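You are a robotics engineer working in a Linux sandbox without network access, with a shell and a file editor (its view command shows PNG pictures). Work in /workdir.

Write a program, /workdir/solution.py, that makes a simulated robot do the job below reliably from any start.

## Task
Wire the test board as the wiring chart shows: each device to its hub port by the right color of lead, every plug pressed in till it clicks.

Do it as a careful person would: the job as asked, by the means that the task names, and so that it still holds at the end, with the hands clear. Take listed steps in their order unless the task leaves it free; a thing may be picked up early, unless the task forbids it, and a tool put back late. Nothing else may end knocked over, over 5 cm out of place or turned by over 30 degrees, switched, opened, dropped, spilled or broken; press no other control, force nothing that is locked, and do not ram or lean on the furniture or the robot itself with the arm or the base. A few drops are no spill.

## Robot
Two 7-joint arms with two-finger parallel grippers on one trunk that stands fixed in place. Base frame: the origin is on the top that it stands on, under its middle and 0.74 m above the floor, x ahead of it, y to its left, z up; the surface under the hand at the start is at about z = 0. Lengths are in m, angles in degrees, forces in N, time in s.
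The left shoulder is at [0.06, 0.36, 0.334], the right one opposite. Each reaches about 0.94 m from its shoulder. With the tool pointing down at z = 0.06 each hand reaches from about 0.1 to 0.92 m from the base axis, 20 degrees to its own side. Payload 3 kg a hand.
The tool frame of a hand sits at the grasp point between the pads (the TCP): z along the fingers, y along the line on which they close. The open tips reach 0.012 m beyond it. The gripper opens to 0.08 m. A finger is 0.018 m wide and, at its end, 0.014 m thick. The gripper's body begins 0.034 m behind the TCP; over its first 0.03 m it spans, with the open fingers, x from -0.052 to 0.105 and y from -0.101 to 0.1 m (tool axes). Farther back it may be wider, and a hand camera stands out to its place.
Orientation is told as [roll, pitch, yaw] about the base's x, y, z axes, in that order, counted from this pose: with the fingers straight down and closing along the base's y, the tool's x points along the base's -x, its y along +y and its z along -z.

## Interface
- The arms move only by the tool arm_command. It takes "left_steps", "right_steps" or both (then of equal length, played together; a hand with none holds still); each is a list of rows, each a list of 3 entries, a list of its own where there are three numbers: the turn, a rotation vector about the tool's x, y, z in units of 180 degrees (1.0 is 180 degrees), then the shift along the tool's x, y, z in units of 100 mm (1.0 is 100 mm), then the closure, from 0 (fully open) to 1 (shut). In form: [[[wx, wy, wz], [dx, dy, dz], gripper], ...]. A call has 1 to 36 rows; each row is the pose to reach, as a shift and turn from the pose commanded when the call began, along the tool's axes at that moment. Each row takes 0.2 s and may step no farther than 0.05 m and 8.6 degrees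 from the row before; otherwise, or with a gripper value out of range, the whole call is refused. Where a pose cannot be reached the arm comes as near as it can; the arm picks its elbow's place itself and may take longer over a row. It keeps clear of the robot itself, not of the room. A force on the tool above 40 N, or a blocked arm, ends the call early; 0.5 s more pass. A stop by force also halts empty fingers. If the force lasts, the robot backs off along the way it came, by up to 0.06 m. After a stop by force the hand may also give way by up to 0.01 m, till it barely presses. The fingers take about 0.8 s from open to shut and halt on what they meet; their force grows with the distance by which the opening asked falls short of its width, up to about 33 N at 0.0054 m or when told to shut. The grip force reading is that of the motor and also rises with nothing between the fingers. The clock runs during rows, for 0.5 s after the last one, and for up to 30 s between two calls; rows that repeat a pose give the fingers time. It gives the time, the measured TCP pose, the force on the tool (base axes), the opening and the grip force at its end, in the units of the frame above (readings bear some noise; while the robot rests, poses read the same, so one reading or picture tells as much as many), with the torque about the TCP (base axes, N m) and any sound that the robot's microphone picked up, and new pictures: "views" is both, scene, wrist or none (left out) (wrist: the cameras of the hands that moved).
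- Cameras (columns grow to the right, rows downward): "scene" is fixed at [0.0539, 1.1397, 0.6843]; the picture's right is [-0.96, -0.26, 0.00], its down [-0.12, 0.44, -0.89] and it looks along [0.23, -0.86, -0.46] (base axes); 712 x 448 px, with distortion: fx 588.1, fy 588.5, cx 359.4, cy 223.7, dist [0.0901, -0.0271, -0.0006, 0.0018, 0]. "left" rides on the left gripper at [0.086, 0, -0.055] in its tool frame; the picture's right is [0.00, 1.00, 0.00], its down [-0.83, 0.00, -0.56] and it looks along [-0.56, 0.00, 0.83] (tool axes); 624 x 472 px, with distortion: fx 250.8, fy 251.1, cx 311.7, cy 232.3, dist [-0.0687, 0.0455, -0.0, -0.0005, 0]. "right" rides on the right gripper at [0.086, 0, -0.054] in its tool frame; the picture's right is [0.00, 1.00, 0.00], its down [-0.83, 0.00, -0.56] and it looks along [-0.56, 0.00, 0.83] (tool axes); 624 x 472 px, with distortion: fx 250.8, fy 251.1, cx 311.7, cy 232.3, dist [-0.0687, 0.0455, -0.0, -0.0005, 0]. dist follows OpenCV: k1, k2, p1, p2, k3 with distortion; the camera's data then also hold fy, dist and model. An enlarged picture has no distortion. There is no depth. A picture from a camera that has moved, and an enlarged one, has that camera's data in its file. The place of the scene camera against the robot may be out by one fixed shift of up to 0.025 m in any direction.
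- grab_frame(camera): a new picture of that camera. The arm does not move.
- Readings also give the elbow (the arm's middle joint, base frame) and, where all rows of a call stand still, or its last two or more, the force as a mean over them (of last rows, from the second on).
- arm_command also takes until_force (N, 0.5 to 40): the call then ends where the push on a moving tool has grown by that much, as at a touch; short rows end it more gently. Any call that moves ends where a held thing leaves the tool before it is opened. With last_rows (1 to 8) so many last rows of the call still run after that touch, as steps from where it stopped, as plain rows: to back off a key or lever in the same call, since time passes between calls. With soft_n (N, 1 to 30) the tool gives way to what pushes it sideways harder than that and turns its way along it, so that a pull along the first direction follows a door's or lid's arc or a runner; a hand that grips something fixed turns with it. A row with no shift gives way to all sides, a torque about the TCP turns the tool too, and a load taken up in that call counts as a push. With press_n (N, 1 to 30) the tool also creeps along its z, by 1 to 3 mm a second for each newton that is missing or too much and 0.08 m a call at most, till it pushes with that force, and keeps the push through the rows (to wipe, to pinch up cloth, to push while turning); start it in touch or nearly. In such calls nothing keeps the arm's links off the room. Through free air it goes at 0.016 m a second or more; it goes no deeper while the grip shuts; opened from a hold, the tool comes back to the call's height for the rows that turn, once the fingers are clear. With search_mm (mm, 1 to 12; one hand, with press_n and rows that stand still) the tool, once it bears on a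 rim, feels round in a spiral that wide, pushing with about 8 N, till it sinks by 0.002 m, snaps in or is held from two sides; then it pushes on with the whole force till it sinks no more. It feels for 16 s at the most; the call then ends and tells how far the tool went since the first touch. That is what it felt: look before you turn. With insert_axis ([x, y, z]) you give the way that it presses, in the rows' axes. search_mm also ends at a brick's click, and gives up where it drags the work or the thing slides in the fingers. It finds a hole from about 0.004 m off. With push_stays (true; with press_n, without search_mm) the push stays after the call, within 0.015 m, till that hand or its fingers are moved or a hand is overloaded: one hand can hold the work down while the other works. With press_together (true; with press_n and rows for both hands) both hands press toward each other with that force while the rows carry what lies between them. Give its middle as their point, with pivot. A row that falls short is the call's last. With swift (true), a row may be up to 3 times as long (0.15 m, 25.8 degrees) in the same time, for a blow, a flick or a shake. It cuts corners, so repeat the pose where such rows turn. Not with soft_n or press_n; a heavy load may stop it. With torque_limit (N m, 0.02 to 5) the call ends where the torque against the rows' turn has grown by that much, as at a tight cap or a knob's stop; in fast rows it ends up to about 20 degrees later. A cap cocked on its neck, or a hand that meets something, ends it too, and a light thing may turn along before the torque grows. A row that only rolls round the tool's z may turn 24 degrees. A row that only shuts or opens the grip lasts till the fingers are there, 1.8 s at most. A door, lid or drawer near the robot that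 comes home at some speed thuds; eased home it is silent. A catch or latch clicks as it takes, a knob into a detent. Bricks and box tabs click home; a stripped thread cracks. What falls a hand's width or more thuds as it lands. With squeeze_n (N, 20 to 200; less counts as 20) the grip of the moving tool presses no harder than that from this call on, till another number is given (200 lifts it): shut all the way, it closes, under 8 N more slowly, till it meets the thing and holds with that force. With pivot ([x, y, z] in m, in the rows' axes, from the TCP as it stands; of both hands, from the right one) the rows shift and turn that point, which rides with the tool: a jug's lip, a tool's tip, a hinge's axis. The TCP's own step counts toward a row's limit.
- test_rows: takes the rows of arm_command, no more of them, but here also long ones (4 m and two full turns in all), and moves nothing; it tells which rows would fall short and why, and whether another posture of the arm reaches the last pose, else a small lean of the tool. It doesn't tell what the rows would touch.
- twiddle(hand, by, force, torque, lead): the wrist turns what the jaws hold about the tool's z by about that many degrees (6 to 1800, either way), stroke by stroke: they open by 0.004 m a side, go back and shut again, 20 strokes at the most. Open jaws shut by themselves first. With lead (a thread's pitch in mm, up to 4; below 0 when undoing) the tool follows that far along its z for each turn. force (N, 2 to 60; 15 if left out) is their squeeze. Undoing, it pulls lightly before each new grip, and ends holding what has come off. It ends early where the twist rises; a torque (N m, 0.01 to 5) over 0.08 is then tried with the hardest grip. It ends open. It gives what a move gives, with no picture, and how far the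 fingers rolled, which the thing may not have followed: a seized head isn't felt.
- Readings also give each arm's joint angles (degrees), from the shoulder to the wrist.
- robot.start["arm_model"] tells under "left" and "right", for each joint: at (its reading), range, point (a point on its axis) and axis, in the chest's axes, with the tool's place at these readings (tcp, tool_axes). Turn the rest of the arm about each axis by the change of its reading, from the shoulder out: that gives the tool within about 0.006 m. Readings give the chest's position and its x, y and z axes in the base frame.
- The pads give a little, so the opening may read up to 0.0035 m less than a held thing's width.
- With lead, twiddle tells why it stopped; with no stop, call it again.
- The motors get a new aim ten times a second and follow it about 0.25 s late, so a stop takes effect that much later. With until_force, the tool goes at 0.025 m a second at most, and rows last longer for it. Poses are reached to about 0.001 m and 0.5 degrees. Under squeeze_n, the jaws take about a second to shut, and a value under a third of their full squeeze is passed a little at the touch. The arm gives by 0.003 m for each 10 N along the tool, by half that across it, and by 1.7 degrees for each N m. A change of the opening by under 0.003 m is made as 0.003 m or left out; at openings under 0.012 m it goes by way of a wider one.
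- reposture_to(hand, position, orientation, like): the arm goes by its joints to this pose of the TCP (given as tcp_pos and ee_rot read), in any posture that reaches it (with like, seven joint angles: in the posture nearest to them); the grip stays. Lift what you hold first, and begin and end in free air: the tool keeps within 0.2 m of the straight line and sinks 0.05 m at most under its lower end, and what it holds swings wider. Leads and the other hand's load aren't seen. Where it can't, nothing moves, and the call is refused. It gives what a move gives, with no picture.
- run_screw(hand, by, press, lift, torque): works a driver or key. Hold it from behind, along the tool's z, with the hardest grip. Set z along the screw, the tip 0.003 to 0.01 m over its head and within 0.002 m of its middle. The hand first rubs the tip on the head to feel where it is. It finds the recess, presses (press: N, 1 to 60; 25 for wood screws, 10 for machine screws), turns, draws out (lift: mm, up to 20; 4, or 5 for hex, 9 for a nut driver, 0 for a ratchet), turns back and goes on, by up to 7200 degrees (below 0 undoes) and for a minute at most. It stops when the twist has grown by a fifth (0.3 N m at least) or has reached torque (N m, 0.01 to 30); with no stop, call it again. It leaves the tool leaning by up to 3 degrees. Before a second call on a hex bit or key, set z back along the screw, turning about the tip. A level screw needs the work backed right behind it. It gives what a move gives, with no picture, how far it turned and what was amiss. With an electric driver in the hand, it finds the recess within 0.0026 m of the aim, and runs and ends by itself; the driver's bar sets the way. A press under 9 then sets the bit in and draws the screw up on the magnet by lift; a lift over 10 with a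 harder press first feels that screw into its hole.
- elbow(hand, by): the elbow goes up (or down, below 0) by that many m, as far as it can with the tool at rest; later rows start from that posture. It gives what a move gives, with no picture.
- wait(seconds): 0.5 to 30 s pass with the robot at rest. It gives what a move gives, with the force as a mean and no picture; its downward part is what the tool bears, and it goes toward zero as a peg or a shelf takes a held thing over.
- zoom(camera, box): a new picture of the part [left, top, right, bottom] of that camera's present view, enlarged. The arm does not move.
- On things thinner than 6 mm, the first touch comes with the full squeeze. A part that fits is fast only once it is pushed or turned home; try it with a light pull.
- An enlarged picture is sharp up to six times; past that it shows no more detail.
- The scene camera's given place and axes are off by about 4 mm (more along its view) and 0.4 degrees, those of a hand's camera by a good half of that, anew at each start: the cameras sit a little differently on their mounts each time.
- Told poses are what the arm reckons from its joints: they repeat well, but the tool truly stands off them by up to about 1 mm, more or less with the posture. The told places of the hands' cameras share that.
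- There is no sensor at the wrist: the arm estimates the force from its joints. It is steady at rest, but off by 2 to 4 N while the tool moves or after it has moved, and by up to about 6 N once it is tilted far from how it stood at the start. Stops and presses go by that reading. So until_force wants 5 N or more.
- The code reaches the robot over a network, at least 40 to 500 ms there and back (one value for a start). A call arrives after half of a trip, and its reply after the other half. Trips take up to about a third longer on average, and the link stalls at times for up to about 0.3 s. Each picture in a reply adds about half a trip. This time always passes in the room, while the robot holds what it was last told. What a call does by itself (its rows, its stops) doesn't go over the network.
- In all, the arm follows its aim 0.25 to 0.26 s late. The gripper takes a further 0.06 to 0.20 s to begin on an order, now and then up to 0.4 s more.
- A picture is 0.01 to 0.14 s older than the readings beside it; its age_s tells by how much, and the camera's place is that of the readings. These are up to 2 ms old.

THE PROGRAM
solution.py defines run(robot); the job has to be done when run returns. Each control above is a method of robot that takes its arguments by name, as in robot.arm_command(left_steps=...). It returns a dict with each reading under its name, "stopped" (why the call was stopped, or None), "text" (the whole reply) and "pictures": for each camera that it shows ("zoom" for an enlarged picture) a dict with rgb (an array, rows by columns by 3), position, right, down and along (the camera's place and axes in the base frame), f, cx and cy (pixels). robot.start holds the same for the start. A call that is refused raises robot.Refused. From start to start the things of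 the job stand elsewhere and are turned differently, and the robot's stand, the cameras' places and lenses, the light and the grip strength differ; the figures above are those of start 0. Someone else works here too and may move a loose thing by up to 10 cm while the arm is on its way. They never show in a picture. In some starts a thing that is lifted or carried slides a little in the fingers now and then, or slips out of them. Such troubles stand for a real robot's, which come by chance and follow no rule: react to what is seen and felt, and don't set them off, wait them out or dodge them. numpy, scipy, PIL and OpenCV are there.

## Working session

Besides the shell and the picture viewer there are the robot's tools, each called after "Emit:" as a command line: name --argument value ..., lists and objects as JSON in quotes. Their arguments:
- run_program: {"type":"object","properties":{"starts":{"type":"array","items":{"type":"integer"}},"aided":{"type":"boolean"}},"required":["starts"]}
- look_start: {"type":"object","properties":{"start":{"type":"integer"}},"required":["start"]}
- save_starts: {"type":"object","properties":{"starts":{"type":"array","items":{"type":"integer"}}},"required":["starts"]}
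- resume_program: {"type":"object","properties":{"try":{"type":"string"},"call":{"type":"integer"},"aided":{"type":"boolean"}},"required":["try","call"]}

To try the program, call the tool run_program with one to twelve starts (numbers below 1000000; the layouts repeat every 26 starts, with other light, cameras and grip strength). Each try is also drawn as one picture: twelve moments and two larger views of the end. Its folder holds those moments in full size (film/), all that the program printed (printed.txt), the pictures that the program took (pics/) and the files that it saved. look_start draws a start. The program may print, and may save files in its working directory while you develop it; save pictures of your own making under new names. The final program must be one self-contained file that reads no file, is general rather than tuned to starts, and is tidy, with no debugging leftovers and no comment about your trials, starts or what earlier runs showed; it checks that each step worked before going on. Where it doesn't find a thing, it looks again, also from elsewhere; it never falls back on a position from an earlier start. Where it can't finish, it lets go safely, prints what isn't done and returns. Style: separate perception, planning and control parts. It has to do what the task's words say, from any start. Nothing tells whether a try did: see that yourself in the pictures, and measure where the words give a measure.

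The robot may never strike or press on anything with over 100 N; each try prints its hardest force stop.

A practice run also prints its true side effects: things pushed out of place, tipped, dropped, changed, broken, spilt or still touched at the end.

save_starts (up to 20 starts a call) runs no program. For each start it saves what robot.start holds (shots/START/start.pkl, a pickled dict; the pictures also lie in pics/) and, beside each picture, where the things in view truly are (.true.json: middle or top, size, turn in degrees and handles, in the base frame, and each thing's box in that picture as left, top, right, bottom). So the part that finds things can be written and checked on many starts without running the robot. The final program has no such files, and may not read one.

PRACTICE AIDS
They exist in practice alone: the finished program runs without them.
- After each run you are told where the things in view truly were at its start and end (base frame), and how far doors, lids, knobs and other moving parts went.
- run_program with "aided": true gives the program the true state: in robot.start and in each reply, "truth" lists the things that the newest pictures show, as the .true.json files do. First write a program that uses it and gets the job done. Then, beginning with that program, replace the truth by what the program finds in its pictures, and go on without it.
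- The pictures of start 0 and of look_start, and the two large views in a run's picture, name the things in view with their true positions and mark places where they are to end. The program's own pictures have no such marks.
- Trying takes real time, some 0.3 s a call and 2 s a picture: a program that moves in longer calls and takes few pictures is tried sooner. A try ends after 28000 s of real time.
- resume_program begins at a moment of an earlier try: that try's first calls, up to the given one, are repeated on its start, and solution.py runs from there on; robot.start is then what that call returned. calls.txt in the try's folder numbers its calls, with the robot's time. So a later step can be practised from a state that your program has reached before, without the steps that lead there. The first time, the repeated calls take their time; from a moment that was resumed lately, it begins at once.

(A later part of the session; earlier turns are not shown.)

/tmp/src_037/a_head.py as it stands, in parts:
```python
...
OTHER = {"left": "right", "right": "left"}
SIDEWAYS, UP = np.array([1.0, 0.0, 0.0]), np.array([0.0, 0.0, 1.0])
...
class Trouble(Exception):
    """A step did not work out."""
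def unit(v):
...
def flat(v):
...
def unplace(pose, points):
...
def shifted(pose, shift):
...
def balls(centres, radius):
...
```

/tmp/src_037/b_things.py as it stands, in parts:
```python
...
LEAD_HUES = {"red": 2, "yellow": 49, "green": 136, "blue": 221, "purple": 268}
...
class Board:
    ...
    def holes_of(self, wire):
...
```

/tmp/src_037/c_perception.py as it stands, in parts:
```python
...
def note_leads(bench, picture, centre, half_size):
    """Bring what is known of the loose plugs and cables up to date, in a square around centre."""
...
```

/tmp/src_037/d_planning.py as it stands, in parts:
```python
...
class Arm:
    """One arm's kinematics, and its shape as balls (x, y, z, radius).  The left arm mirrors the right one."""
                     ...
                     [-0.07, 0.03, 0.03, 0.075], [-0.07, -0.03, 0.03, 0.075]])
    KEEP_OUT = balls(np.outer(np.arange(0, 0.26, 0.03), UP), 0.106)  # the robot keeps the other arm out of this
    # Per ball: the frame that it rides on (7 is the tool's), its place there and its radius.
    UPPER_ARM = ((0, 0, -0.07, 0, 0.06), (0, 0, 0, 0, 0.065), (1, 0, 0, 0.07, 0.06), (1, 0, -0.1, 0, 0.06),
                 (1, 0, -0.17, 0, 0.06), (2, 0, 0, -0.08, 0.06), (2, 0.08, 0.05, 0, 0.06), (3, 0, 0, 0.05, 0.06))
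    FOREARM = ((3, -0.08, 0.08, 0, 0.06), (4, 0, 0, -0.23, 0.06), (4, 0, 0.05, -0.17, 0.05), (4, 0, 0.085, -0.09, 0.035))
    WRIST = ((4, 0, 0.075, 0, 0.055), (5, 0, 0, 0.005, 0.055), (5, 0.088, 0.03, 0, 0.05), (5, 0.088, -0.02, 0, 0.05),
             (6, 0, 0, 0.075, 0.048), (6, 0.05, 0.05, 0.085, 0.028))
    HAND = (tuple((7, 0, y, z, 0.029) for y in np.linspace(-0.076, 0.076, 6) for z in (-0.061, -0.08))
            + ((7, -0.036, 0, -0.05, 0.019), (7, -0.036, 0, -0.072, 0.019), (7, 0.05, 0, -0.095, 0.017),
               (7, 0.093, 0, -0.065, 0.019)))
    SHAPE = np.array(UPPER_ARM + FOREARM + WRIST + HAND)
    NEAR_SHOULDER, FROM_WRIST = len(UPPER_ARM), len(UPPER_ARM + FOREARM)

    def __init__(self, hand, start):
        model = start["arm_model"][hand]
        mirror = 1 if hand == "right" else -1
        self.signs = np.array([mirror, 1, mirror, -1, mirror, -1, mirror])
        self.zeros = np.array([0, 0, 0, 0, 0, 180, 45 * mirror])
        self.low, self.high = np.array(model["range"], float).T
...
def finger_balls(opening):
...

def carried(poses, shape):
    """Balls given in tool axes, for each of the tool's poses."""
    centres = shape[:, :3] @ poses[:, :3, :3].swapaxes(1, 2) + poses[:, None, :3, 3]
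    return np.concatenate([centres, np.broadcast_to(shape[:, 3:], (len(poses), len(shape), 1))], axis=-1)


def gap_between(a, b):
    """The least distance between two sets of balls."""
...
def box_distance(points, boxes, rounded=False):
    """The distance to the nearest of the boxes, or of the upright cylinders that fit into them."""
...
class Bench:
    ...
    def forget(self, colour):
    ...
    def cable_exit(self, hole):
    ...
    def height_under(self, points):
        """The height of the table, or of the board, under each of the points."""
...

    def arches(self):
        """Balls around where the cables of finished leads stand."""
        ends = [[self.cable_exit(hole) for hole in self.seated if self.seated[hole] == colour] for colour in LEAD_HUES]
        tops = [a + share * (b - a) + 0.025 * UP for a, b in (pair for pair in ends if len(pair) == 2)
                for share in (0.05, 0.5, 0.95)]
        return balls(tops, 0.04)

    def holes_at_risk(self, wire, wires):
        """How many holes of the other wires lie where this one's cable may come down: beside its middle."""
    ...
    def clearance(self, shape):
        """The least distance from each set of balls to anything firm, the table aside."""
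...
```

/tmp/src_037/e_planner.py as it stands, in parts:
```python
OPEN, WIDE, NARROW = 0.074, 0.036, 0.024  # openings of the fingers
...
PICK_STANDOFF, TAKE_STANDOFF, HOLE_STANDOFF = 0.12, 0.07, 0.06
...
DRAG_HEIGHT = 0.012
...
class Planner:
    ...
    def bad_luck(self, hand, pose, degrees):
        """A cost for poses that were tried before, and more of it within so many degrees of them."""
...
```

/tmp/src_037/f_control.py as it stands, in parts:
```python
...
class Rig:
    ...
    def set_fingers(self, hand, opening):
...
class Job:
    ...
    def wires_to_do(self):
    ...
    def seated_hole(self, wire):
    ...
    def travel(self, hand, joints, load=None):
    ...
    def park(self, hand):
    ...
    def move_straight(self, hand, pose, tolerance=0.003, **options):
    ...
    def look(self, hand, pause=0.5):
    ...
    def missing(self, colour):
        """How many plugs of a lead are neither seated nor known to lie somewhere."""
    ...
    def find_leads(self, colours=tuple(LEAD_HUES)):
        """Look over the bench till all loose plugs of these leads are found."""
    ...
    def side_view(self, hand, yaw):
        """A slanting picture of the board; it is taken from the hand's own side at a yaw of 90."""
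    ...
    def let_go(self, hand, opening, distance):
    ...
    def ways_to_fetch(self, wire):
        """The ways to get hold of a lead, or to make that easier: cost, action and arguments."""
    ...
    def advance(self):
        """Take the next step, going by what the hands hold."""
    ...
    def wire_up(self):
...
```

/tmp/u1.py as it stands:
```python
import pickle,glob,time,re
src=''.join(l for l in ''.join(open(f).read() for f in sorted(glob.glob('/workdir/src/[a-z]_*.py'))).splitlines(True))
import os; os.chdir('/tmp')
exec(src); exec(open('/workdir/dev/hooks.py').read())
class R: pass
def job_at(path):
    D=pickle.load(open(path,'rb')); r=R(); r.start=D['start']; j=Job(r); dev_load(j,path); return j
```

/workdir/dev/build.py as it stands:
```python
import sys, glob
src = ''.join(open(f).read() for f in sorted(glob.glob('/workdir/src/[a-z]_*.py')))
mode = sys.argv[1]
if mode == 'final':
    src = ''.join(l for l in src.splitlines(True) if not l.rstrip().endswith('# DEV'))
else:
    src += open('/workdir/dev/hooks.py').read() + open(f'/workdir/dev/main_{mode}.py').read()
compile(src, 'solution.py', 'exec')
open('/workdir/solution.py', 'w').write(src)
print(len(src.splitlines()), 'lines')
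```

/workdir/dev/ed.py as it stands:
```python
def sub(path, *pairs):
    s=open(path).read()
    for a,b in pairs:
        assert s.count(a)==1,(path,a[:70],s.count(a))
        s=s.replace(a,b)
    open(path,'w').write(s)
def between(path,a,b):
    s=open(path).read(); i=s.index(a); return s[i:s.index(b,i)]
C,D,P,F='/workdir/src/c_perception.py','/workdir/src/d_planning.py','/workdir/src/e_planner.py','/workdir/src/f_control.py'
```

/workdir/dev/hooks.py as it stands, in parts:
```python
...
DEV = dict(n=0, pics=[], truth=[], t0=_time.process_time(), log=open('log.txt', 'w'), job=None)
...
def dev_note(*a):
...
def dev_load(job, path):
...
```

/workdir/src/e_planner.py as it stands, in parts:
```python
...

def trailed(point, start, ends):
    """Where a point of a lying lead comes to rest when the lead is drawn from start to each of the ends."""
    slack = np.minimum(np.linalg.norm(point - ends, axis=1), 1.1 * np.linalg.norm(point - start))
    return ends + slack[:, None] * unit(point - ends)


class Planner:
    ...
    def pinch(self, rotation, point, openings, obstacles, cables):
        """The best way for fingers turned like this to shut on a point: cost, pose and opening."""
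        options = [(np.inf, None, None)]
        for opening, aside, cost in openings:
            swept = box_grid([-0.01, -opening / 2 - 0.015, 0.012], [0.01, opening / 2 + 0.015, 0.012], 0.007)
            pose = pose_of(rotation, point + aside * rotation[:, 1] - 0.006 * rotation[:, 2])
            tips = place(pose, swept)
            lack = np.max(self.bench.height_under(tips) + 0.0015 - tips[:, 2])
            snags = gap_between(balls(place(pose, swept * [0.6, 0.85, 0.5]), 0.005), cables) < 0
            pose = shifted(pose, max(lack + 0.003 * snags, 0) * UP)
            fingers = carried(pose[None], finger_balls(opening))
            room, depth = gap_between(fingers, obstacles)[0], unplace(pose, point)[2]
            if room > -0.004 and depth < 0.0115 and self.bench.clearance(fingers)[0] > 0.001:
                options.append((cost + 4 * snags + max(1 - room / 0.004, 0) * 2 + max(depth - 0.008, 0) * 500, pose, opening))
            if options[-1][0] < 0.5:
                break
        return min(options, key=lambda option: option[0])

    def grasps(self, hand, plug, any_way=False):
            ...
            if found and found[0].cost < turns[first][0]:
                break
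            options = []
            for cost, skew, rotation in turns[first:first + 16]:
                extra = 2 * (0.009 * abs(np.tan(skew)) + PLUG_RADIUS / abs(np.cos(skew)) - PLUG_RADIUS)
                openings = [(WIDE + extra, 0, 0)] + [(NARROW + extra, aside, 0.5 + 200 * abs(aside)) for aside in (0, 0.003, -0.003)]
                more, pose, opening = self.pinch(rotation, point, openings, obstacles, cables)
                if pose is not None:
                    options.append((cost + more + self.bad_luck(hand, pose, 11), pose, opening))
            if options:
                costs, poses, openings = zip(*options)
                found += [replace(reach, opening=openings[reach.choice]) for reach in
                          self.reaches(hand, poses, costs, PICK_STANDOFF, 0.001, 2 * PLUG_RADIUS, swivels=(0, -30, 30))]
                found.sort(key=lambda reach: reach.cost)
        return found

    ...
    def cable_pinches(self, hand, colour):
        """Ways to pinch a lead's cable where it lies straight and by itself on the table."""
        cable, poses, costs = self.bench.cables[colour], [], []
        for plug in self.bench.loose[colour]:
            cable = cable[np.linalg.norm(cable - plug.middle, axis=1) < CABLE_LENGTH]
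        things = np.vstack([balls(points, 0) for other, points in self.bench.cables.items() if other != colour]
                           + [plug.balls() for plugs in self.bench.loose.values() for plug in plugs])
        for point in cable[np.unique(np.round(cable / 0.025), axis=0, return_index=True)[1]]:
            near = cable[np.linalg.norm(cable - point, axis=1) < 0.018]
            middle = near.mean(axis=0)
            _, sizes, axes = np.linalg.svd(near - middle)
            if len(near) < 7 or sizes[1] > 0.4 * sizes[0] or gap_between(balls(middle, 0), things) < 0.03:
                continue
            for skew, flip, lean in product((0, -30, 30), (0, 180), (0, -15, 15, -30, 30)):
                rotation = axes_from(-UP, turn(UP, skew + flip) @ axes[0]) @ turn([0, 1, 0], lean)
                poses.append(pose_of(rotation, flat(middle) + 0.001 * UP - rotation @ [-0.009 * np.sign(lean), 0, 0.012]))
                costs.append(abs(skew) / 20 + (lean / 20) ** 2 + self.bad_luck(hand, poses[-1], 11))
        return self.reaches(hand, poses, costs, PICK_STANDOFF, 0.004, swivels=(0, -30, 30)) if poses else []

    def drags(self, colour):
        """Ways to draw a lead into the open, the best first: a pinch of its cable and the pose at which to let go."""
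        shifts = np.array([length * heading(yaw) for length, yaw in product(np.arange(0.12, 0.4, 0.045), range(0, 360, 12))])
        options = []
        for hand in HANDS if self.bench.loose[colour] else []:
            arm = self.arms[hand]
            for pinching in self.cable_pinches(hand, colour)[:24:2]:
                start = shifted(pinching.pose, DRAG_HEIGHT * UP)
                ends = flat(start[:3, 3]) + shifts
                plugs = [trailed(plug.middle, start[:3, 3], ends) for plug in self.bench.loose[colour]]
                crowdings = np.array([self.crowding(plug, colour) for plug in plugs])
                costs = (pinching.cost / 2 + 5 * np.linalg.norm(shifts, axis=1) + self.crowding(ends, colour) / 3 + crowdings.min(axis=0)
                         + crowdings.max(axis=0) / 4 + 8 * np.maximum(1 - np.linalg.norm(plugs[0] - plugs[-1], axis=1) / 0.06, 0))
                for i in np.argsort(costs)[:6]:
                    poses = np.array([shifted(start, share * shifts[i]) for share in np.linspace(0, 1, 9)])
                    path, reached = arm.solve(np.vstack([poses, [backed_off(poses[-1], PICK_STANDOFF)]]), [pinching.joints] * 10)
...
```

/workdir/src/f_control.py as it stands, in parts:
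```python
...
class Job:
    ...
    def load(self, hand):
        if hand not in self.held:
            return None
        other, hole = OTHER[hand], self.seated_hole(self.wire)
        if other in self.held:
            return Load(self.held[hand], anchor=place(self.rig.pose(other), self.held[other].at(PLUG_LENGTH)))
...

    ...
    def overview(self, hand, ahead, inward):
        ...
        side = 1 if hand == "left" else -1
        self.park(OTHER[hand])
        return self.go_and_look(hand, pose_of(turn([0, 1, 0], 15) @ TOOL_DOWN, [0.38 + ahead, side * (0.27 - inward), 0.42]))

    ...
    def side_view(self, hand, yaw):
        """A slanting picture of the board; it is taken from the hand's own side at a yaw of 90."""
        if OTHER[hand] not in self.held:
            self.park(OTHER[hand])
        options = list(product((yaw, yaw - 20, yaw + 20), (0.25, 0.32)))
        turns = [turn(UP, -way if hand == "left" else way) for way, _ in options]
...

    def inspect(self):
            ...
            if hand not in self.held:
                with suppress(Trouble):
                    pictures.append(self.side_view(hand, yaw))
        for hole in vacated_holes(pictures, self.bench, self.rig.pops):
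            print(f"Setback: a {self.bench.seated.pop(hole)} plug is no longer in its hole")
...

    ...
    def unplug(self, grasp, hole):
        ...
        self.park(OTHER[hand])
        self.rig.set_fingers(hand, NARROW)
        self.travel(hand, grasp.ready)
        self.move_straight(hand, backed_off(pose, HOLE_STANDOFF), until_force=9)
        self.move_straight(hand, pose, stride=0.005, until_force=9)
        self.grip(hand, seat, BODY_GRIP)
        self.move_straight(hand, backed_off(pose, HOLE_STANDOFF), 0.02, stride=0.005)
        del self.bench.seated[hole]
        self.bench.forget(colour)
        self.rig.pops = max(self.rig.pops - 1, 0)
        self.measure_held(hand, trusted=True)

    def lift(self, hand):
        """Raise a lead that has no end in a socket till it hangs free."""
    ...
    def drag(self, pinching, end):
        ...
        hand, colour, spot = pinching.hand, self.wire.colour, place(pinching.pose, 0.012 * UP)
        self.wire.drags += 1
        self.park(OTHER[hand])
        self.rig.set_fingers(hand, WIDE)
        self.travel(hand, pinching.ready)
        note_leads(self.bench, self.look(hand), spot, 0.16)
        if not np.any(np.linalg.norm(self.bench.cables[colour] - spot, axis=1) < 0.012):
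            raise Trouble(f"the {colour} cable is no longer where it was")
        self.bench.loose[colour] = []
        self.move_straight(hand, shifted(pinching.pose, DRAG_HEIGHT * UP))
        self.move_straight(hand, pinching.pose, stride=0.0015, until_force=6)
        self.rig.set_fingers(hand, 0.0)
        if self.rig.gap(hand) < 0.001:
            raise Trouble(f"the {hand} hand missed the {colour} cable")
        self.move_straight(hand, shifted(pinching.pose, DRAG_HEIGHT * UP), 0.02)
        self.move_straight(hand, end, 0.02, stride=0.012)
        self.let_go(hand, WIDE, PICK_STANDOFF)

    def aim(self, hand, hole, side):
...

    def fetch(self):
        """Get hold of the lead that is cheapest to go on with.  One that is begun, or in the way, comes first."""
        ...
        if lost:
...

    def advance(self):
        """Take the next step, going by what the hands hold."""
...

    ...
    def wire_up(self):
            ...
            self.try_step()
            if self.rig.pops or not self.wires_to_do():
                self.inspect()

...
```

```bash
cd /workdir && cat > /tmp/e4.py <<'EOF'
exec(open('/workdir/dev/ed.py').read())
sub(D,
('''            + ((7, -0.036, 0, -0.05, 0.019), (7, -0.036, 0, -0.072, 0.019), (7, 0.05, 0, -0.095, 0.017),
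               (7, 0.093, 0, -0.065, 0.019)))
''','''            + ((7, -0.036, 0, -0.05, 0.019), (7, -0.036, 0, -0.072, 0.019), (7, 0.05, 0, -0.095, 0.017), (7, *CAMERA)))
'''),
('''    HAND = (tuple(''','''    CAMERA = (0.093, 0, -0.065, 0.019)
    HAND = (tuple('''),
('''def carried(poses, shape):''','''def jaw_box(opening):
    """The space that the fingers' ends pass through as they shut, in tool axes."""
    return (-0.009, -opening / 2 - 0.014, -0.03), (0.009, opening / 2 + 0.014, 0.012)


def carried(poses, shape):'''),
('''    def arches(self):
        """Balls around where the cables of finished leads stand."""
        ends = [[self.cable_exit(hole) for hole in self.seated if self.seated[hole] == colour] for colour in LEAD_HUES]
        tops = [a + share * (b - a) + 0.025 * UP for a, b in (pair for pair in ends if len(pair) == 2)
                for share in (0.05, 0.5, 0.95)]
        return balls(tops, 0.04)
''','''    def arch(self, holes):
        """Balls around where the cable of a lead between two holes stands."""
        a, b = (self.cable_exit(hole) for hole in holes)
        return balls(a + np.outer((0.05, 0.5, 0.95), b - a) + 0.025 * UP, 0.04)

    def arches(self):
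        """The same for all finished leads."""
        ends = [[hole for hole in self.seated if self.seated[hole] == colour] for colour in LEAD_HUES]
        return np.vstack([np.zeros((0, 4))] + [self.arch(holes) for holes in ends if len(holes) == 2])
'''))
sub(P,
('''def trailed(point, start, ends):''','''def hooking_cost(pose, arches):
    """A cost for a pose in which the hand's camera may get under a cable and pull its plug out."""
    camera = carried(pose[None], np.array([Arm.CAMERA]))
    return 10 * np.clip(0.8 - gap_between(camera, arches)[0] / 0.025, 0, 1) * (camera[0, 0, 2] < 0.11)


def parting(plugs, spot, shifts):
    """How far apart a lead's plugs end up when its cable is drawn from a spot: the nearer one runs ahead."""
    near, far = (flat(extreme(plugs, key=lambda plug: np.linalg.norm(plug.middle - spot)).middle) for extreme in (min, max))
    lead = np.clip(0.15 - np.linalg.norm(near - spot), 0, 0.04)
    return np.linalg.norm(near - far) + lead * unit(shifts) @ unit(near - far)


def trailed(point, start, ends):'''),
('''            fingers = carried(pose[None], finger_balls(opening))
            room, depth = gap_between(fingers, obstacles)[0], unplace(pose, point)[2]
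            if room > -0.004 and depth < 0.0115 and self.bench.clearance(fingers)[0] > 0.001:
''','''            fingers, depth = carried(pose[None], finger_balls(opening)), unplace(pose, point)[2]
            room = np.min(box_distance(unplace(pose, obstacles[:, :3]), [jaw_box(opening)]) - obstacles[:, 3], initial=1)
            if room > -0.001 and depth < 0.0115 and self.bench.clearance(fingers)[0] > 0.001:
'''),
('''                    options.append((cost + more + self.bad_luck(hand, pose, 11), pose, opening))
''','''                    more += self.bad_luck(hand, pose, 11) + hooking_cost(pose, bench.arches())
                    options.append((cost + more, pose, opening))
'''),
('''            if len(near) < 7 or sizes[1] > 0.4 * sizes[0] or gap_between(balls(middle, 0), things) < 0.03:
                continue
''','''            along, aside = np.abs((cable - middle) @ axes[:2].T).T
            is_alone = not np.any((along < 0.012) & (aside > 0.009) & (aside < 0.028)) and gap_between(balls(middle, 0), things) > 0.03
            if len(near) < 7 or sizes[1] > 0.4 * sizes[0] or not is_alone:
                continue
'''),
('''                costs.append(abs(skew) / 20 + (lean / 20) ** 2 + self.bad_luck(hand, poses[-1], 11))
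        return self.reaches(hand, poses, costs, PICK_STANDOFF, 0.004, swivels=(0, -30, 30)) if poses else []
''','''                costs.append(abs(skew) / 20 + (lean / 20) ** 2 + self.bad_luck(hand, poses[-1], 11)
                             + hooking_cost(poses[-1], self.bench.arches()))
        return self.reaches(hand, poses, costs, PICK_STANDOFF, 0.004, swivels=(0, -30, 30)) if poses else []
'''),
('''                         + crowdings.max(axis=0) / 4 + 8 * np.maximum(1 - np.linalg.norm(plugs[0] - plugs[-1], axis=1) / 0.06, 0))
''','''                         + crowdings.max(axis=0) / 4 + 200 * np.maximum(0.055 - parting(self.bench.loose[colour], start[:3, 3], shifts), 0))
'''))
sub(F,
('''        if OTHER[hand] not in self.held:
            self.park(OTHER[hand])
        options = list(product((yaw, yaw - 20''','''        self.park(OTHER[hand])
        options = list(product((yaw, yaw - 20'''),
('''            if hand not in self.held:
                with suppress(Trouble):
                    pictures.append(self.side_view(hand, yaw))
''','''            with suppress(Trouble):
                pictures.append(self.side_view(hand, yaw))
'''),
('''            if self.rig.pops or not self.wires_to_do():
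''','''            if not self.held and (self.rig.pops or not self.wires_to_do()):
'''),
('''        self.rig.set_fingers(hand, WIDE)
        self.travel(hand, pinching.ready)
        note_leads(self.bench, self.look(hand), spot, 0.16)
        if not np.any(np.linalg.norm(self.bench.cables[colour] - spot, axis=1) < 0.012):
            raise Trouble(f"the {colour} cable is no longer where it was")
        self.bench.loose[colour] = []
        self.move_straight(hand, shifted(pinching.pose, DRAG_HEIGHT * UP))
        self.move_straight(hand, pinching.pose, stride=0.0015, until_force=6)
''','''        self.rig.set_fingers(hand, NARROW)
        self.travel(hand, pinching.ready)
        note_leads(self.bench, self.look(hand), spot, 0.16)
        offsets = flat(self.bench.cables[colour] - spot)
        offsets = offsets[np.linalg.norm(offsets, axis=1) < 0.014]
        if len(offsets) < 3:
            raise Trouble(f"the {colour} cable is no longer where it was")
        pose = shifted(pinching.pose, offsets.mean(axis=0))
        self.bench.loose[colour] = []
        self.move_straight(hand, shifted(pose, DRAG_HEIGHT * UP))
        self.move_straight(hand, pose, stride=0.0015, until_force=6)
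'''),
('''        self.move_straight(hand, shifted(pinching.pose, DRAG_HEIGHT * UP), 0.02)
        self.move_straight(hand, end, 0.02, stride=0.012)
        self.let_go(hand, WIDE, PICK_STANDOFF)
''','''        self.move_straight(hand, shifted(pose, DRAG_HEIGHT * UP), 0.02)
        self.move_straight(hand, end, 0.02, stride=0.012)
        self.let_go(hand, NARROW, PICK_STANDOFF)
'''),
('''        self.wire.drags += 1
''','''        self.wire.drags += 1
        self.bench.attempts.append(pinching)
'''))
a=open(F).read()
i=a.index('    def fetch(self):'); j=a.index('    def advance(self):')
a=a[:i]+'''    def urgency(self, wire, reaches):
        """What speaks for doing a wire before the others, whose leads would be fetched by these reaches."""
        bench, is_begun = self.bench, self.seated_hole(wire) is not None
        on_board = any(bench.height_under(plug.middle) > 0.02 for plug in bench.loose[wire.colour])
        arch = bench.arch(bench.board.holes_of(wire))
        hindrance = sum(hooking_cost(reach.pose, arch) for colour, reach in reaches.items() if colour != wire.colour)
        return 20 * is_begun + 10 * on_board - 2 * bench.holes_at_risk(wire, self.wires_to_do()) - 1.5 * hindrance

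    def fetch(self):
        """Get hold of the lead that is best to go on with."""
        self.wire, options = None, []
        lost = [wire.colour for wire in self.wires_to_do() if self.missing(wire.colour)]
        if lost:
            self.find_leads(lost)
        for wire in self.wires_to_do():
            options += [(wire, *way) for way in sorted(self.ways_to_fetch(wire), key=lambda way: way[0])[:1]]
        if not options:
            raise Trouble("no plug can be picked up")
        reaches = {wire.colour: arguments[0] for wire, _, _, arguments in options}
        dev_note("fetch", ['%.1f %s %s %s %s' % (s[1] - self.urgency(s[0], reaches), s[0].colour, s[3][0].hand, s[3][0].pose[:2, 3].round(3), s[3][2] if len(s[3]) > 2 else s[2].__name__) + ' c%.1f' % s[1] for s in sorted(options, key=lambda s: s[1] - self.urgency(s[0], reaches))])  # DEV
        self.wire, _, action, arguments = min(options, key=lambda option: option[1] - self.urgency(option[0], reaches))
        action(*arguments)

'''+a[j:]
open(F,'w').write(a)
EOF
python3 /tmp/e4.py && python3 dev/build.py full && python3 /tmp/q6.py 2>&1 | cut -c1-200
```

```text
2330 lines
341 [(array([0.362, 0.135, 0.007]), array([ 0., -1., -0.]), 0.84), (array([0.376, 0.139, 0.007]), array([-0.2 , -0.98, -0.01]), 0.83)]
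   drags 84 [('right', array([0.397, 0.24 ]), array([0.558, 0.206])), ('right', array([0.397, 0.24 ]), array([0.517, 0.24 ]))] 2
356 [(array([0.353, 0.138, 0.007]), array([-0.27, -0.96, -0.  ]), 0.88), (array([0.368, 0.136, 0.007]), array([-0.51, -0.86, -0.  ]), 0.88)]
     True cost 17.1 open 0.054 axis [-0.63  0.77  0.13] other [[[-0.031, 0.015, 0.014], [-0.026, 0.005, 0.013], [-0.018, -0.013, 0.011]]]
   drags 34 [('right', array([0.412, 0.214]), array([0.532, 0.214])), ('right', array([0.413, 0.215]), array([0.533, 0.215]))] 2
513 [(array([0.354, 0.137, 0.007]), array([-0.26, -0.97, -0.  ]), 0.85), (array([0.368, 0.136, 0.007]), array([-0.51, -0.86, -0.01]), 0.85)]
   drags 33 [('right', array([0.428, 0.238]), array([0.545, 0.213])), ('right', array([0.415, 0.216]), array([0.533, 0.191]))] 2
531 [(array([0.363, 0.14 , 0.007]), array([-0.75, -0.66, -0.  ]), 0.85), (array([0.345, 0.144, 0.007]), array([-0.56, -0.83, -0.  ]), 0.85)]
   drags 40 [('right', array([0.437, 0.208]), array([0.557, 0.208])), ('right', array([0.443, 0.213]), array([0.563, 0.213]))] 2
554 [(array([0.346, 0.143, 0.007]), array([-0.55, -0.84, -0.01]), 0.84), (array([0.363, 0.139, 0.007]), array([-0.74, -0.67, -0.01]), 0.84)]
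   drags 44 [('right', array([0.436, 0.205]), array([0.556, 0.205])), ('right', array([0.443, 0.213]), array([0.563, 0.213]))] 3
575 [(array([0.363, 0.139, 0.007]), array([-0.74, -0.67, -0.  ]), 0.89), (array([0.346, 0.144, 0.007]), array([-0.55, -0.83, -0.  ]), 0.89)]
   drags 44 [('right', array([0.437, 0.207]), array([0.557, 0.207])), ('right', array([0.444, 0.213]), array([0.564, 0.213]))] 3
600 [(array([0.341, 0.149, 0.007]), array([-0.62, -0.78, -0.  ]), 0.85), (array([0.358, 0.141, 0.007]), array([-0.78, -0.63, -0.01]), 0.84)]
     True cost 12.7 open 0.054 axis [ 0.64 -0.76  0.11] other [[[0.035, -0.011, 0.013], [0.03, -0.001, 0.012], [0.021, 0.016, 0.009]]]
   drags 70 [('right', array([0.428, 0.261]), array([0.368, 0.365])), ('right', array([0.414, 0.241]), array([0.376, 0.356]))] 2
634 [(array([0.356, 0.135, 0.007]), array([-0.55, -0.84, -0.  ]), 0.89), (array([0.345, 0.153, 0.007]), array([-0.31, -0.95, -0.  ]), 0.87)]
     True cost 14.4 open 0.066 axis [ 0.63  0.77 -0.12] other [[[0.04, 0.02, 0.003], [0.035, 0.01, 0.004], [0.027, -0.009, 0.006]]]
   drags 89 [('right', array([0.442, 0.262]), array([0.382, 0.366])), ('right', array([0.427, 0.238]), array([0.415, 0.357]))] 2
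```

```bash
cd /workdir && cat > /tmp/q8.py <<'EOF'
exec(open('/tmp/u1.py').read())
import sys
for d in sorted(glob.glob('/workdir/runs/034_*')+glob.glob('/workdir/runs/037_*'))[int(sys.argv[1])::2]:
    f=sorted(glob.glob(d+'/step*.pkl'),key=lambda f:int(f.split('step')[-1][:-4]))[0]
    j=job_at(f); out=[]
    while j.wires_to_do():
        options=[]
        for wire in j.wires_to_do():
            options += [(wire, *way) for way in sorted(j.ways_to_fetch(wire), key=lambda way: way[0])[:1]]
        if not options: out.append('NONE'); break
        reaches = {wire.colour: arguments[0] for wire, _, _, arguments in options}
        w,c,act,args=min(options, key=lambda option: option[1] - j.urgency(option[0], reaches))
        out.append('%s %.1f%s%s'%(w.colour[:3],c,'' if act.__name__=='pick' and not args[2] else '*' if act.__name__=='pick' else ' '+act.__name__,' H%.0f'%h if (h:=hooking_cost(args[0].pose,j.bench.arches()))>0 else ''))
        for h in j.bench.board.holes_of(w): j.bench.seated[h]=w.colour
        j.bench.forget(w.colour)
    print(d[-8:],' | '.join(out),flush=True)
EOF
(python3 /tmp/q8.py 0 > /tmp/o0.txt 2>&1 & python3 /tmp/q8.py 1 > /tmp/o1.txt 2>&1; wait); sort /tmp/o0.txt /tmp/o1.txt
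```

```text
start100 blu 0.7 | yel 2.2 | pur 2.4 | red 5.5 | gre 5.8
start101 gre 1.6 | blu 2.5 | red 3.1 | pur 8.3 | yel 14.0 drag
start102 gre 1.2 | pur 1.5 | blu 3.2 | red 4.1 | yel 14.0 drag
start103 pur 1.3 | gre 4.7 | red 2.7 | blu 4.0 | yel 11.7*
start104 gre 0.9 | pur 0.9 | blu 0.6 | red 4.6 | yel 4.8
start105 blu 0.6 | yel 2.0 | pur 0.9 | red 5.0 | gre 5.2
start106 blu 0.6 | yel 2.1 | pur 1.6 | gre 4.6 | red 5.4
start107 gre 3.9 | red 3.2 | blu 3.9 | pur 1.5 | yel 14.0 drag
start108 blu 0.8 | yel 1.5 | pur 2.2 | red 7.3 | gre 9.4 H0
start109 blu 0.6 | yel 2.1 | pur 2.9 | gre 6.2 | red 6.4
start110 gre 0.6 | blu 0.6 | yel 2.5 | pur 0.9 | red 5.6
start111 gre 1.5 | pur 2.2 | blu 0.6 | yel 3.0 | red 7.7
start112 gre 0.6 | blu 0.6 | yel 2.8 | pur 3.7 | red 4.8
start113 blu 0.6 | pur 0.8 | gre 5.4 | red 5.3 | yel 7.2
start114 blu 0.7 | pur 1.0 | yel 2.6 | red 5.6 | gre 5.9
start115 red 2.6 | blu 4.8 | gre 1.7 | pur 1.5 | yel 14.0 drag
start116 gre 0.6 | blu 0.8 | yel 2.8 | red 5.1 | pur 13.4*
start117 gre 0.9 | blu 2.0 | yel 2.3 | pur 4.8 | red 5.6
start118 gre 0.7 | blu 0.6 | yel 1.9 | pur 1.0 | red 3.5
start119 blu 0.6 | pur 1.0 | gre 3.3 | yel 2.9 | red 6.1
start120 gre 1.2 | blu 1.0 | pur 1.3 | red 5.6 | yel 7.8
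start121 gre 4.7 | yel 2.4 | pur 1.4 | blu 5.1 | red 7.1
start122 gre 1.3 | red 2.8 | blu 5.0 | yel 9.8* | pur 1.5
start123 gre 0.6 | blu 0.6 | pur 1.5 | yel 2.6 | red 5.1
```

```bash
cd /workdir && cat > dev/main_r.py <<'EOF'
def dev_main(job):
    dev_load(job, '/workdir/runs/037_start122/step341.pkl')
    job.wire_up()
    raise Trouble('end')
EOF
python3 dev/build.py r; sed -n 339,343p runs/037_start122/calls.txt | cut -c1-150
```

```text
2332 lines
339 652.7 s arm_command
340 654.3 s arm_command
341 656.2 s arm_command
342 662.3 s arm_command
343 665.2 s reposture_to
```

Emit:
resume_program --try "037_start122" --call 341 --aided false

```text
start 122: the program ran to its end; ended at 1212 s after 274 calls; force stops 0; side effects: none; picture: runs/038_start122/film.png
truly, at the start (base frame, m): red lead middle [0.368, 0.259, 0.004]; red plug middle [0.33, 0.167, 0.008], turned 172.0 degrees; red plug middle [0.379, 0.16, 0.008], turned 172.0 degrees; yellow lead middle [0.252, -0.471, 0.004]; yellow plug middle [0.265, -0.372, 0.008], turned -22.0 degrees; yellow plug middle [0.311, -0.39, 0.008], turned 158.0 degrees; blue lead middle [0.397, -0.464, 0.004]; blue plug middle [0.413, -0.366, 0.008], turned 155.0 degrees; blue plug middle [0.459, -0.386, 0.008], turned -24.0 degrees; purple lead middle [0.445, 0.306, 0.004]; purple plug middle [0.427, 0.208, 0.008], turned 4.0 degrees; purple plug middle [0.477, 0.211, 0.008], turned -176.0 degrees; wiring chart middle [0.627, -0.102, 0.133], turned -92.0 degrees; parts carton middle [0.687, 0.45, 0.032], turned -85.0 degrees; parts bin middle [0.675, 0.45, 0.038], turned -87.0 degrees; parts carton middle [0.687, -0.53, 0.032], turned -90.0 degrees
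truly, at the end (base frame, m): red lead middle [0.316, -0.018, 0.096]; red plug middle [0.26, -0.053, 0.05], turned -75.0 degrees; red plug middle [0.332, 0.059, 0.05], turned -175.0 degrees; yellow lead middle [0.274, -0.073, 0.081]; yellow plug middle [0.26, -0.117, 0.05], turned 136.0 degrees; yellow plug middle [0.332, -0.02, 0.05], turned 16.0 degrees; blue lead middle [0.319, -0.037, 0.074]; blue plug middle [0.26, -0.02, 0.05], turned -164.0 degrees; blue plug middle [0.333, -0.1, 0.05], turned -53.0 degrees; green lead middle [0.304, -0.17, 0.062]; green plug middle [0.332, -0.18, 0.05], turned -174.0 degrees; green plug middle [0.26, -0.179, 0.05], turned -59.0 degrees; purple lead middle [0.285, -0.216, 0.076]; purple plug middle [0.26, -0.149, 0.05], turned -77.0 degrees; purple plug middle [0.332, -0.26, 0.05], turned 108.0 degrees
Stopped: end
Done: red lead from device 1 to port 2.
Done: yellow lead from device 2 to port 4.
Done: green lead from device 4 to port 6.
Done: blue lead from device 3 to port 1.
Done: purple lead from device 5 to port 5.
calls 274 pics 42 cpu 58 seated 10
```

```bash
cd /workdir; grep -n "STEP\|fetch\|SETBACK\|pic \|near\|held\|heard" runs/038_start122/log.txt | grep -v hanging | cut -c1-200 | head -70
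```

```text
1:STEP call 0 t656 blue {} {5: 'green', 9: 'green', 4: 'purple', 10: 'purple', 0: 'blue', 8: 'blue'}
2:    fetch ['15.1 yellow left [ 0.308 -0.396] True c13.1', '16.0 red right [0.404 0.239] drag c14.0']
10:    pic 0 left call 9
12:    pic 1 left call 12
13:    near yellow m0.90 tip [ 319.8 -366.3    7.5] axis [ 0.351  0.935 -0.057] 
19:    pic 2 left call 19
20:    held left yellow m0.74 tip [31.3 -0.2  1.5] axis [ 0.986 -0.003 -0.166] 
21:STEP call 19 t691 yellow {'left': (array([31.3, -0.2,  1.5]), array([ 0.99, -0.  , -0.17]))} {5: 'green', 9: 'green', 4: 'purple', 10: 'purple', 0: 'blue', 8: 'blue'}
30:    pic 3 right call 30
32:    pic 4 right call 32
34:    pic 5 right call 34
45:STEP call 43 t749 yellow {'right': (array([11.,  0.,  2.]), array([1., 0., 0.]))} {5: 'green', 9: 'green', 4: 'purple', 10: 'purple', 0: 'blue', 8: 'blue'}
54:    pic 6 left call 53
55:    pic 7 right call 55
56:    held right yellow m0.78 tip [11.5  0.7  3.4] axis [ 1.    -0.001  0.027] 
62:    pic 8 right call 62
63:    pic 9 left call 64
64:    held left yellow m0.81 tip [-0.6  0.8 36.2] axis [-0.079  0.005  0.997] 
65:STEP call 64 t785 yellow {'left': (array([-0.6,  0.8, 36.2]), array([-0.08,  0.  ,  1.  ]))} {5: 'green', 9: 'green', 4: 'purple', 10: 'purple', 0: 'blue', 8: 'blue'}
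72:    pic 10 right call 73
74:    pic 11 right call 75
76:    pic 12 right call 77
85:    pic 13 left call 86
86:    held left yellow m0.94 tip [-1.6 -0.5 34.6] axis [-0.078  0.011  0.997] 
97:92 t856 arm l [0.2612, -0.1191, 0.0581] [69, 26, -1, 129, 0, 30, 8] F [-1.7, 6.9, 18.4] gap 0.014   heard: snap
101:STEP call 94 t860 yellow {'right': (array([11.,  0.,  2.]), array([ 1.,  0., -0.]))} {5: 'green', 9: 'green', 4: 'purple', 10: 'purple', 0: 'blue', 8: 'blue', 3: 'yellow'}
110:    pic 14 left call 104
111:    pic 15 right call 106
112:    held right yellow m0.78 tip [10.8  0.9 -3.5] axis [ 1.    -0.015  0.015] 
118:    pic 16 right call 113
119:    pic 17 left call 115
120:    held left yellow m0.85 tip [-0.6  1.1 37. ] axis [-0.073 -0.002  0.997] 
121:STEP call 115 t895 yellow {'left': (array([-0.6,  1.1, 37. ]), array([-0.07, -0.  ,  1.  ]))} {5: 'green', 9: 'green', 4: 'purple', 10: 'purple', 0: 'blue', 8: 'blue', 3: 'yellow'}
128:    pic 18 left call 123
129:    held left yellow m0.83 tip [-1.8  0.3 35.2] axis [-0.072  0.004  0.997] 
143:132 t934 arm l [0.3324, -0.0221, 0.0593] [51, 20, 3, 140, -14, 25, -68] F [-4.6, 6.4, 15.1] gap 0.014   heard: snap
147:STEP call 134 t938 yellow {} {5: 'green', 9: 'green', 4: 'purple', 10: 'purple', 0: 'blue', 8: 'blue', 3: 'yellow', 7: 'yellow'}
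148:    fetch ['14.0 red right [0.404 0.239] drag c14.0']
155:    pic 19 right call 142
163:STEP call 149 t972 red {} {5: 'green', 9: 'green', 4: 'purple', 10: 'purple', 0: 'blue', 8: 'blue', 3: 'yellow', 7: 'yellow'}
166:    pic 20 right call 153
171:    pic 21 left call 159
172:    fetch ['3.1 red right [0.381 0.184] False c3.1']
179:    pic 22 right call 167
181:    pic 23 right call 170
182:    near red m0.87 tip [373.9 176.4   6.2] axis [-0.654 -0.751 -0.087] 
188:    pic 24 right call 177
189:    held right red m0.63 tip [11.9  0.7  7.3] axis [ 0.998 -0.001 -0.069] 
190:STEP call 177 t1016 red {'right': (array([11.9,  0.7,  7.3]), array([ 1.  , -0.  , -0.07]))} {5: 'green', 9: 'green', 4: 'purple', 10: 'purple', 0: 'blue', 8: 'blue', 3: 'yellow', 7: 'yellow'}
197:    pic 25 left call 185
198:    pic 26 right call 187
199:    held right red m0.81 tip [12.7  0.9  4.2] axis [ 0.981 -0.    -0.192] 
205:    pic 27 right call 194
206:    pic 28 left call 196
207:    held left red m0.88 tip [ 0.5  0.4 36. ] axis [-0.032  0.003  0.999] 
208:STEP call 196 t1046 red {'left': (array([ 0.5,  0.4, 36. ]), array([-0.03,  0.  ,  1.  ]))} {5: 'green', 9: 'green', 4: 'purple', 10: 'purple', 0: 'blue', 8: 'blue', 3: 'yellow', 7: 'yellow'}
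217:    pic 29 right call 207
219:    pic 30 right call 209
221:    pic 31 right call 211
230:    pic 32 left call 220
231:    held left red m0.95 tip [-0.4 -0.2 34.7] axis [-0.033  0.005  0.999] 
238:224 t1123 arm l [0.2611, -0.054, 0.0578] [62, 19, 2, 143, -2, 20, 5] F [-5.5, 4.2, 21.0] gap 0.014   heard: snap
242:STEP call 226 t1127 red {'right': (array([11., -0.,  2.]), array([ 1., -0., -0.]))} {5: 'green', 9: 'green', 4: 'purple', 10: 'purple', 0: 'blue', 8: 'blue', 3: 'yellow', 7: 'yellow', 1: 'red'}
249:    pic 33 left call 234
250:    pic 34 right call 236
251:    held right red m0.77 tip [11.8  1.2  2.3] axis [ 0.999 -0.003  0.054] 
257:    pic 35 right call 243
258:    pic 36 left call 245
259:    held left red m0.84 tip [-0.5  0.9 36.6] axis [-0.058 -0.003  0.998] 
260:STEP call 245 t1160 red {'left': (array([-0.5,  0.9, 36.6]), array([-0.06, -0.  ,  1.  ]))} {5: 'green', 9: 'green', 4: 'purple', 10: 'purple', 0: 'blue', 8: 'blue', 3: 'yellow', 7: 'yellow', 1: '
```

```bash
cd /workdir && for r in 034_start104 037_start116 034_start101; do echo == $r; grep -n "STEP\|fetch\|SETBACK\|near\|held\|heard" runs/$r/log.txt | grep -v "hanging\|snap" | grep -i "purple\|SETBACK\|heard" | sed 's/{[0-9]*: .*//' | cut -c1-210 | head -34; done
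```

```text
== 034_start104
41:    fetch ['0.9 green right [0.28  0.277] 0', '2.6 blue left [ 0.414 -0.244] 0', '2.8 purple right [0.428 0.26 ] 0', '2.8 blue left [ 0.364 -0.241] 0']
143:    fetch ['0.9 purple right [0.429 0.261] 0', '2.6 blue left [ 0.414 -0.244] 0', '2.8 blue left [ 0.364 -0.241] 0', '3.2 purple right [0.478 0.261] 0']
152:    near purple m0.91 tip [429.2 249.4   6.5] axis [ 0.003 -0.998 -0.055] 
159:    held right purple m0.81 tip [11.9  0.5  6. ] axis [ 0.986 -0.005 -0.167] 
160:STEP call 157 t283 purple {'right': (array([11.9,  0.5,  6. ]), array([ 0.99, -0.01, -0.17]))} 
170:    held right purple m0.79 tip [13.8  0.5  3.3] axis [ 0.977  0.003 -0.212] 
178:    held left purple m0.92 tip [ 0.5  1.  36.8] axis [-0.026 -0.001  1.   ] 
179:STEP call 177 t313 purple {'left': (array([ 0.5,  1. , 36.8]), array([-0.03, -0.  ,  1.  ]))} 
211:    held left purple m0.96 tip [-0.4 -0.  35.4] axis [-0.024  0.004  1.   ] 
220:STEP call 216 t394 purple {'right': (array([11.,  0.,  2.]), array([ 1.,  0., -0.]))} 
231:    held right purple m0.47 tip [10.4  0.3 -0.2] axis [ 1.     0.009 -0.003] 
232:    SETBACK the purple plug cannot be made out in the right hand
234:STEP call 229 t419 purple {'right': (array([11.,  0.,  2.]), array([ 1.,  0., -0.]))} 
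242:    held right purple m0.48 tip [10.4  0.3 -0.2] axis [ 1.     0.009 -0.004] 
243:    SETBACK the purple plug cannot be made out in the right hand
245:STEP call 239 t439 purple {'right': (array([11.,  0.,  2.]), array([ 1.,  0., -0.]))} 
254:STEP call 247 t457 purple {} 
272:    fetch ['-17.4 purple right [ 0.482 -0.213] 0', '-13.7 purple left [ 0.482 -0.213] 0', '-10.4 purple left [ 0.461 -0.218] 1', '-4.2 purple right [ 0.461 -0.217] 1']
284:    near purple m0.86 tip [ 493.4 -210.     7.3] axis [ 0.968  0.247 -0.054] 
288:    SETBACK the right hand missed the purple plug
291:STEP call 287 t533 purple {} 
300:    fetch ['-17.4 purple right [ 0.468 -0.215] 0', '-13.7 purple left [ 0.467 -0.216] 0', '-10.4 purple left [ 0.448 -0.221] 1', '-3.9 purple right [ 0.448 -0.22 ] 1']
316:    near purple m0.86 tip [ 478.6 -211.4    6.2] axis [ 0.959  0.276 -0.065] 
320:    SETBACK the right hand missed the purple plug
323:STEP call 321 t599 purple {} 
330:    fetch ['-19.3 purple right [ 0.435 -0.218] 0', '-15.6 purple left [ 0.435 -0.218] 0', '-4.6 purple left [ 0.415 -0.224] 1', '-0.5 purple right [ 0.416 -0.224] 1']
338:    near purple m0.66 tip [ 453.  -214.7   16.1] axis [ 0.965  0.263 -0.012] 
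342:    SETBACK the right hand missed the purple plug
345:STEP call 343 t642 purple {} 
354:    fetch ['-15.6 purple right [ 0.41 -0.23] 0', '-12.4 purple left [ 0.408 -0.232] 0', '-8.4 purple left [ 0.392 -0.221] 1', '-2.1 purple right [ 0.393 -0.221] 1']
364:    near purple m0.85 tip [ 421.1 -235.     6.9] axis [ 0.883 -0.465 -0.056] 
371:    held right purple m0.67 tip [8.9 0.5 8.1] axis [ 1.    -0.002  0.023] 
372:STEP call 371 t692 purple {'right': (array([8.9, 0.5, 8.1]), array([ 1.  , -0.  ,  0.02]))} 
380:    held right purple m0.70 tip [8.1 1.6 6.8] axis [ 0.99  -0.029 -0.139] 
== 037_start116
474:    fetch ['13.4 purple left [0.548 0.23 ] True', '13.8 purple left [0.503 0.208] True', '20.1 purple right [0.547 0.231] True', '21.2 purple right [0.503 0.208] True']
482:    near purple m0.90 tip [560.  203.5  11.6] axis [ 0.434 -0.901  0.027] 
489:    held left purple m0.95 tip [-29.6   0.4   7.8] axis [-1.     0.     0.003] 
490:STEP call 460 t838 purple {'left': (array([-29.6,   0.4,   7.8]), array([-1.,  0.,  0.]))} 
502:STEP call 471 t859 purple {} 
513:    fetch ['1.5 purple right [0.493 0.263] False', '2.5 purple right [0.245 0.288] False', '10.1 purple left [0.482 0.282] True', '12.0 purple left [0.493 0.264] False']
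524:    near purple m0.90 tip [497.7 252.7   6.3] axis [ 0.5   -0.859 -0.11 ] 
531:    held right purple m0.85 tip [11.3  0.3  6.5] axis [ 0.997 -0.003  0.083] 
532:STEP call 502 t904 purple {'right': (array([11.3,  0.3,  6.5]), array([ 1.  , -0.  ,  0.08]))} 
543:    held right purple m0.87 tip [11.1 -0.3  5.1] axis [0.999 0.001 0.04 ] 
551:    held left purple m0.91 tip [-0.6 -0.6 36.7] axis [-0.058  0.003  0.998] 
552:STEP call 523 t934 purple {'left': (array([-0.6, -0.6, 36.7]), array([-0.06,  0.  ,  1.  ]))} 
574:    held left purple m0.95 tip [-1.4  0.5 35.6] axis [-0.06  -0.     0.998] 
585:STEP call 552 t1001 purple {'right': (array([11.,  0.,  2.]), array([ 1., -0., -0.]))} 
595:    held right purple m0.74 tip [11.8  0.9  1.9] axis [ 1.    -0.008  0.029] 
603:    held left purple m0.76 tip [-0.6  0.5 36.7] axis [-0.046  0.005  0.999] 
604:STEP call 572 t1032 purple {'left': (array([-0.6,  0.5, 36.7]), array([-0.05,  0.  ,  1.  ]))} 
612:    held left purple m0.93 tip [-0.7  0.1 36.5] axis [-0.046  0.005  0.999] 
== 034_start101
144:    fetch ['4.5 blue right [ 0.455 -0.349] 0', '4.8 blue right [ 0.503 -0.363] 0', '6.6 blue left [ 0.455 -0.348] 0', '8.3 purple right [0.477 0.166] 0']
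251:    fetch ['5.1 red right [0.366 0.212] 0', '5.1 red right [0.316 0.207] 0', '8.3 purple right [0.477 0.166] 0', '11.6 red left [0.366 0.212] 0']
355:    fetch ['8.7 purple right [0.478 0.167] 0', '13.0 purple left [0.512 0.211] 1', '13.6 purple left [0.469 0.184] 1', '14.0 yellow right [ 0.187 -0.519] 2']
366:    near purple m0.90 tip [483.1 157.    8.5] axis [ 0.494 -0.869 -0.026] 
373:    held right purple m0.47 tip [10.5  0.7  1.5] axis [ 0.988 -0.008 -0.154] 
374:    SETBACK the purple plug cannot be made out in the right hand
376:STEP call 358 t709 purple {'right': (array([10.2, -0. ,  6.4]), array([ 1.  , -0.  ,  0.03]))} 
388:    held right purple m0.60 tip [7.5 1.  3. ] axis [ 0.983 -0.017 -0.183] 
396:    held left purple m0.84 tip [-2.8  0.3 34. ] axis [-0.184 -0.014  0.983] 
397:STEP call 380 t744 purple {'left': (array([-2.8,  0.3, 34. ]), array([-0.18, -0.01,  0.98]))} 
417:    held left purple m0.96 tip [-3.2 -0.3 33.4] axis [-0.184 -0.014  0.983] 
428:STEP call 407 t815 purple {'right': (array([11.,  0.,  2.]), array([ 1.,  0., -0.]))} 
440:    held right purple m0.85 tip [11.7  0.8  0. ] axis [1.    0.008 0.01 ] 
448:    held left purple m0.82 tip [ 0.8  1.1 36.5] axis [-0.027  0.002  1.   ] 
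449:STEP call 429 t848 purple {'left': (array([ 0.8,  1.1, 36.5]), array([-0.03,  0.  ,  1.  ]))} 
456:    held left purple m0.93 tip [ 0.4  0.2 35.9] axis [-0.027  0.003  1.   ] 
467:STEP call 442 t877 purple {} 
481:STEP call 455 t909 yellow {} 
513:    SETBACK the yellow plug could not be made out well enough
516:STEP call 486 t961 yellow {} 
558:    SETBACK the yellow plug could not be made out well enough
560:STEP call 535 t1038 yellow {} 
577:    SETBACK the left hand fell short of its aim: stopped in row 5 (left hand): the force on the tool changed by as much as was asked; the commanded pose now lies on the row's line, as far along as the tool 
580:STEP call 555 t1069 yellow {} 
609:STEP call 585 t1116 yellow {'left': (array([-28.8,  -0. ,   2. ]), array([-0.99, -0.  , -0.11]))} 
621:STEP call 596 t1142 yellow {} 
650:STEP call 626 t1189 yellow {'right': (array([11.3, -0.1,  5.9]), array([ 0.99, -0.  , -0.1 ]))} 
669:STEP call 646 t1222 yellow {'left': (array([-0.3,  0.7, 35.6]), array([-0.04, -0.  ,  1.  ]))} 
699:STEP call 673 t1286 yellow {'right': (array([11.,  0.,  2.]), array([ 1.,  0., -0.]))} 
719:STEP call 694 t1319 yellow {'left': (array([ 0.3,  0.9, 36. ]), array([-0.03, -0.  ,  1.  ]))} 
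```

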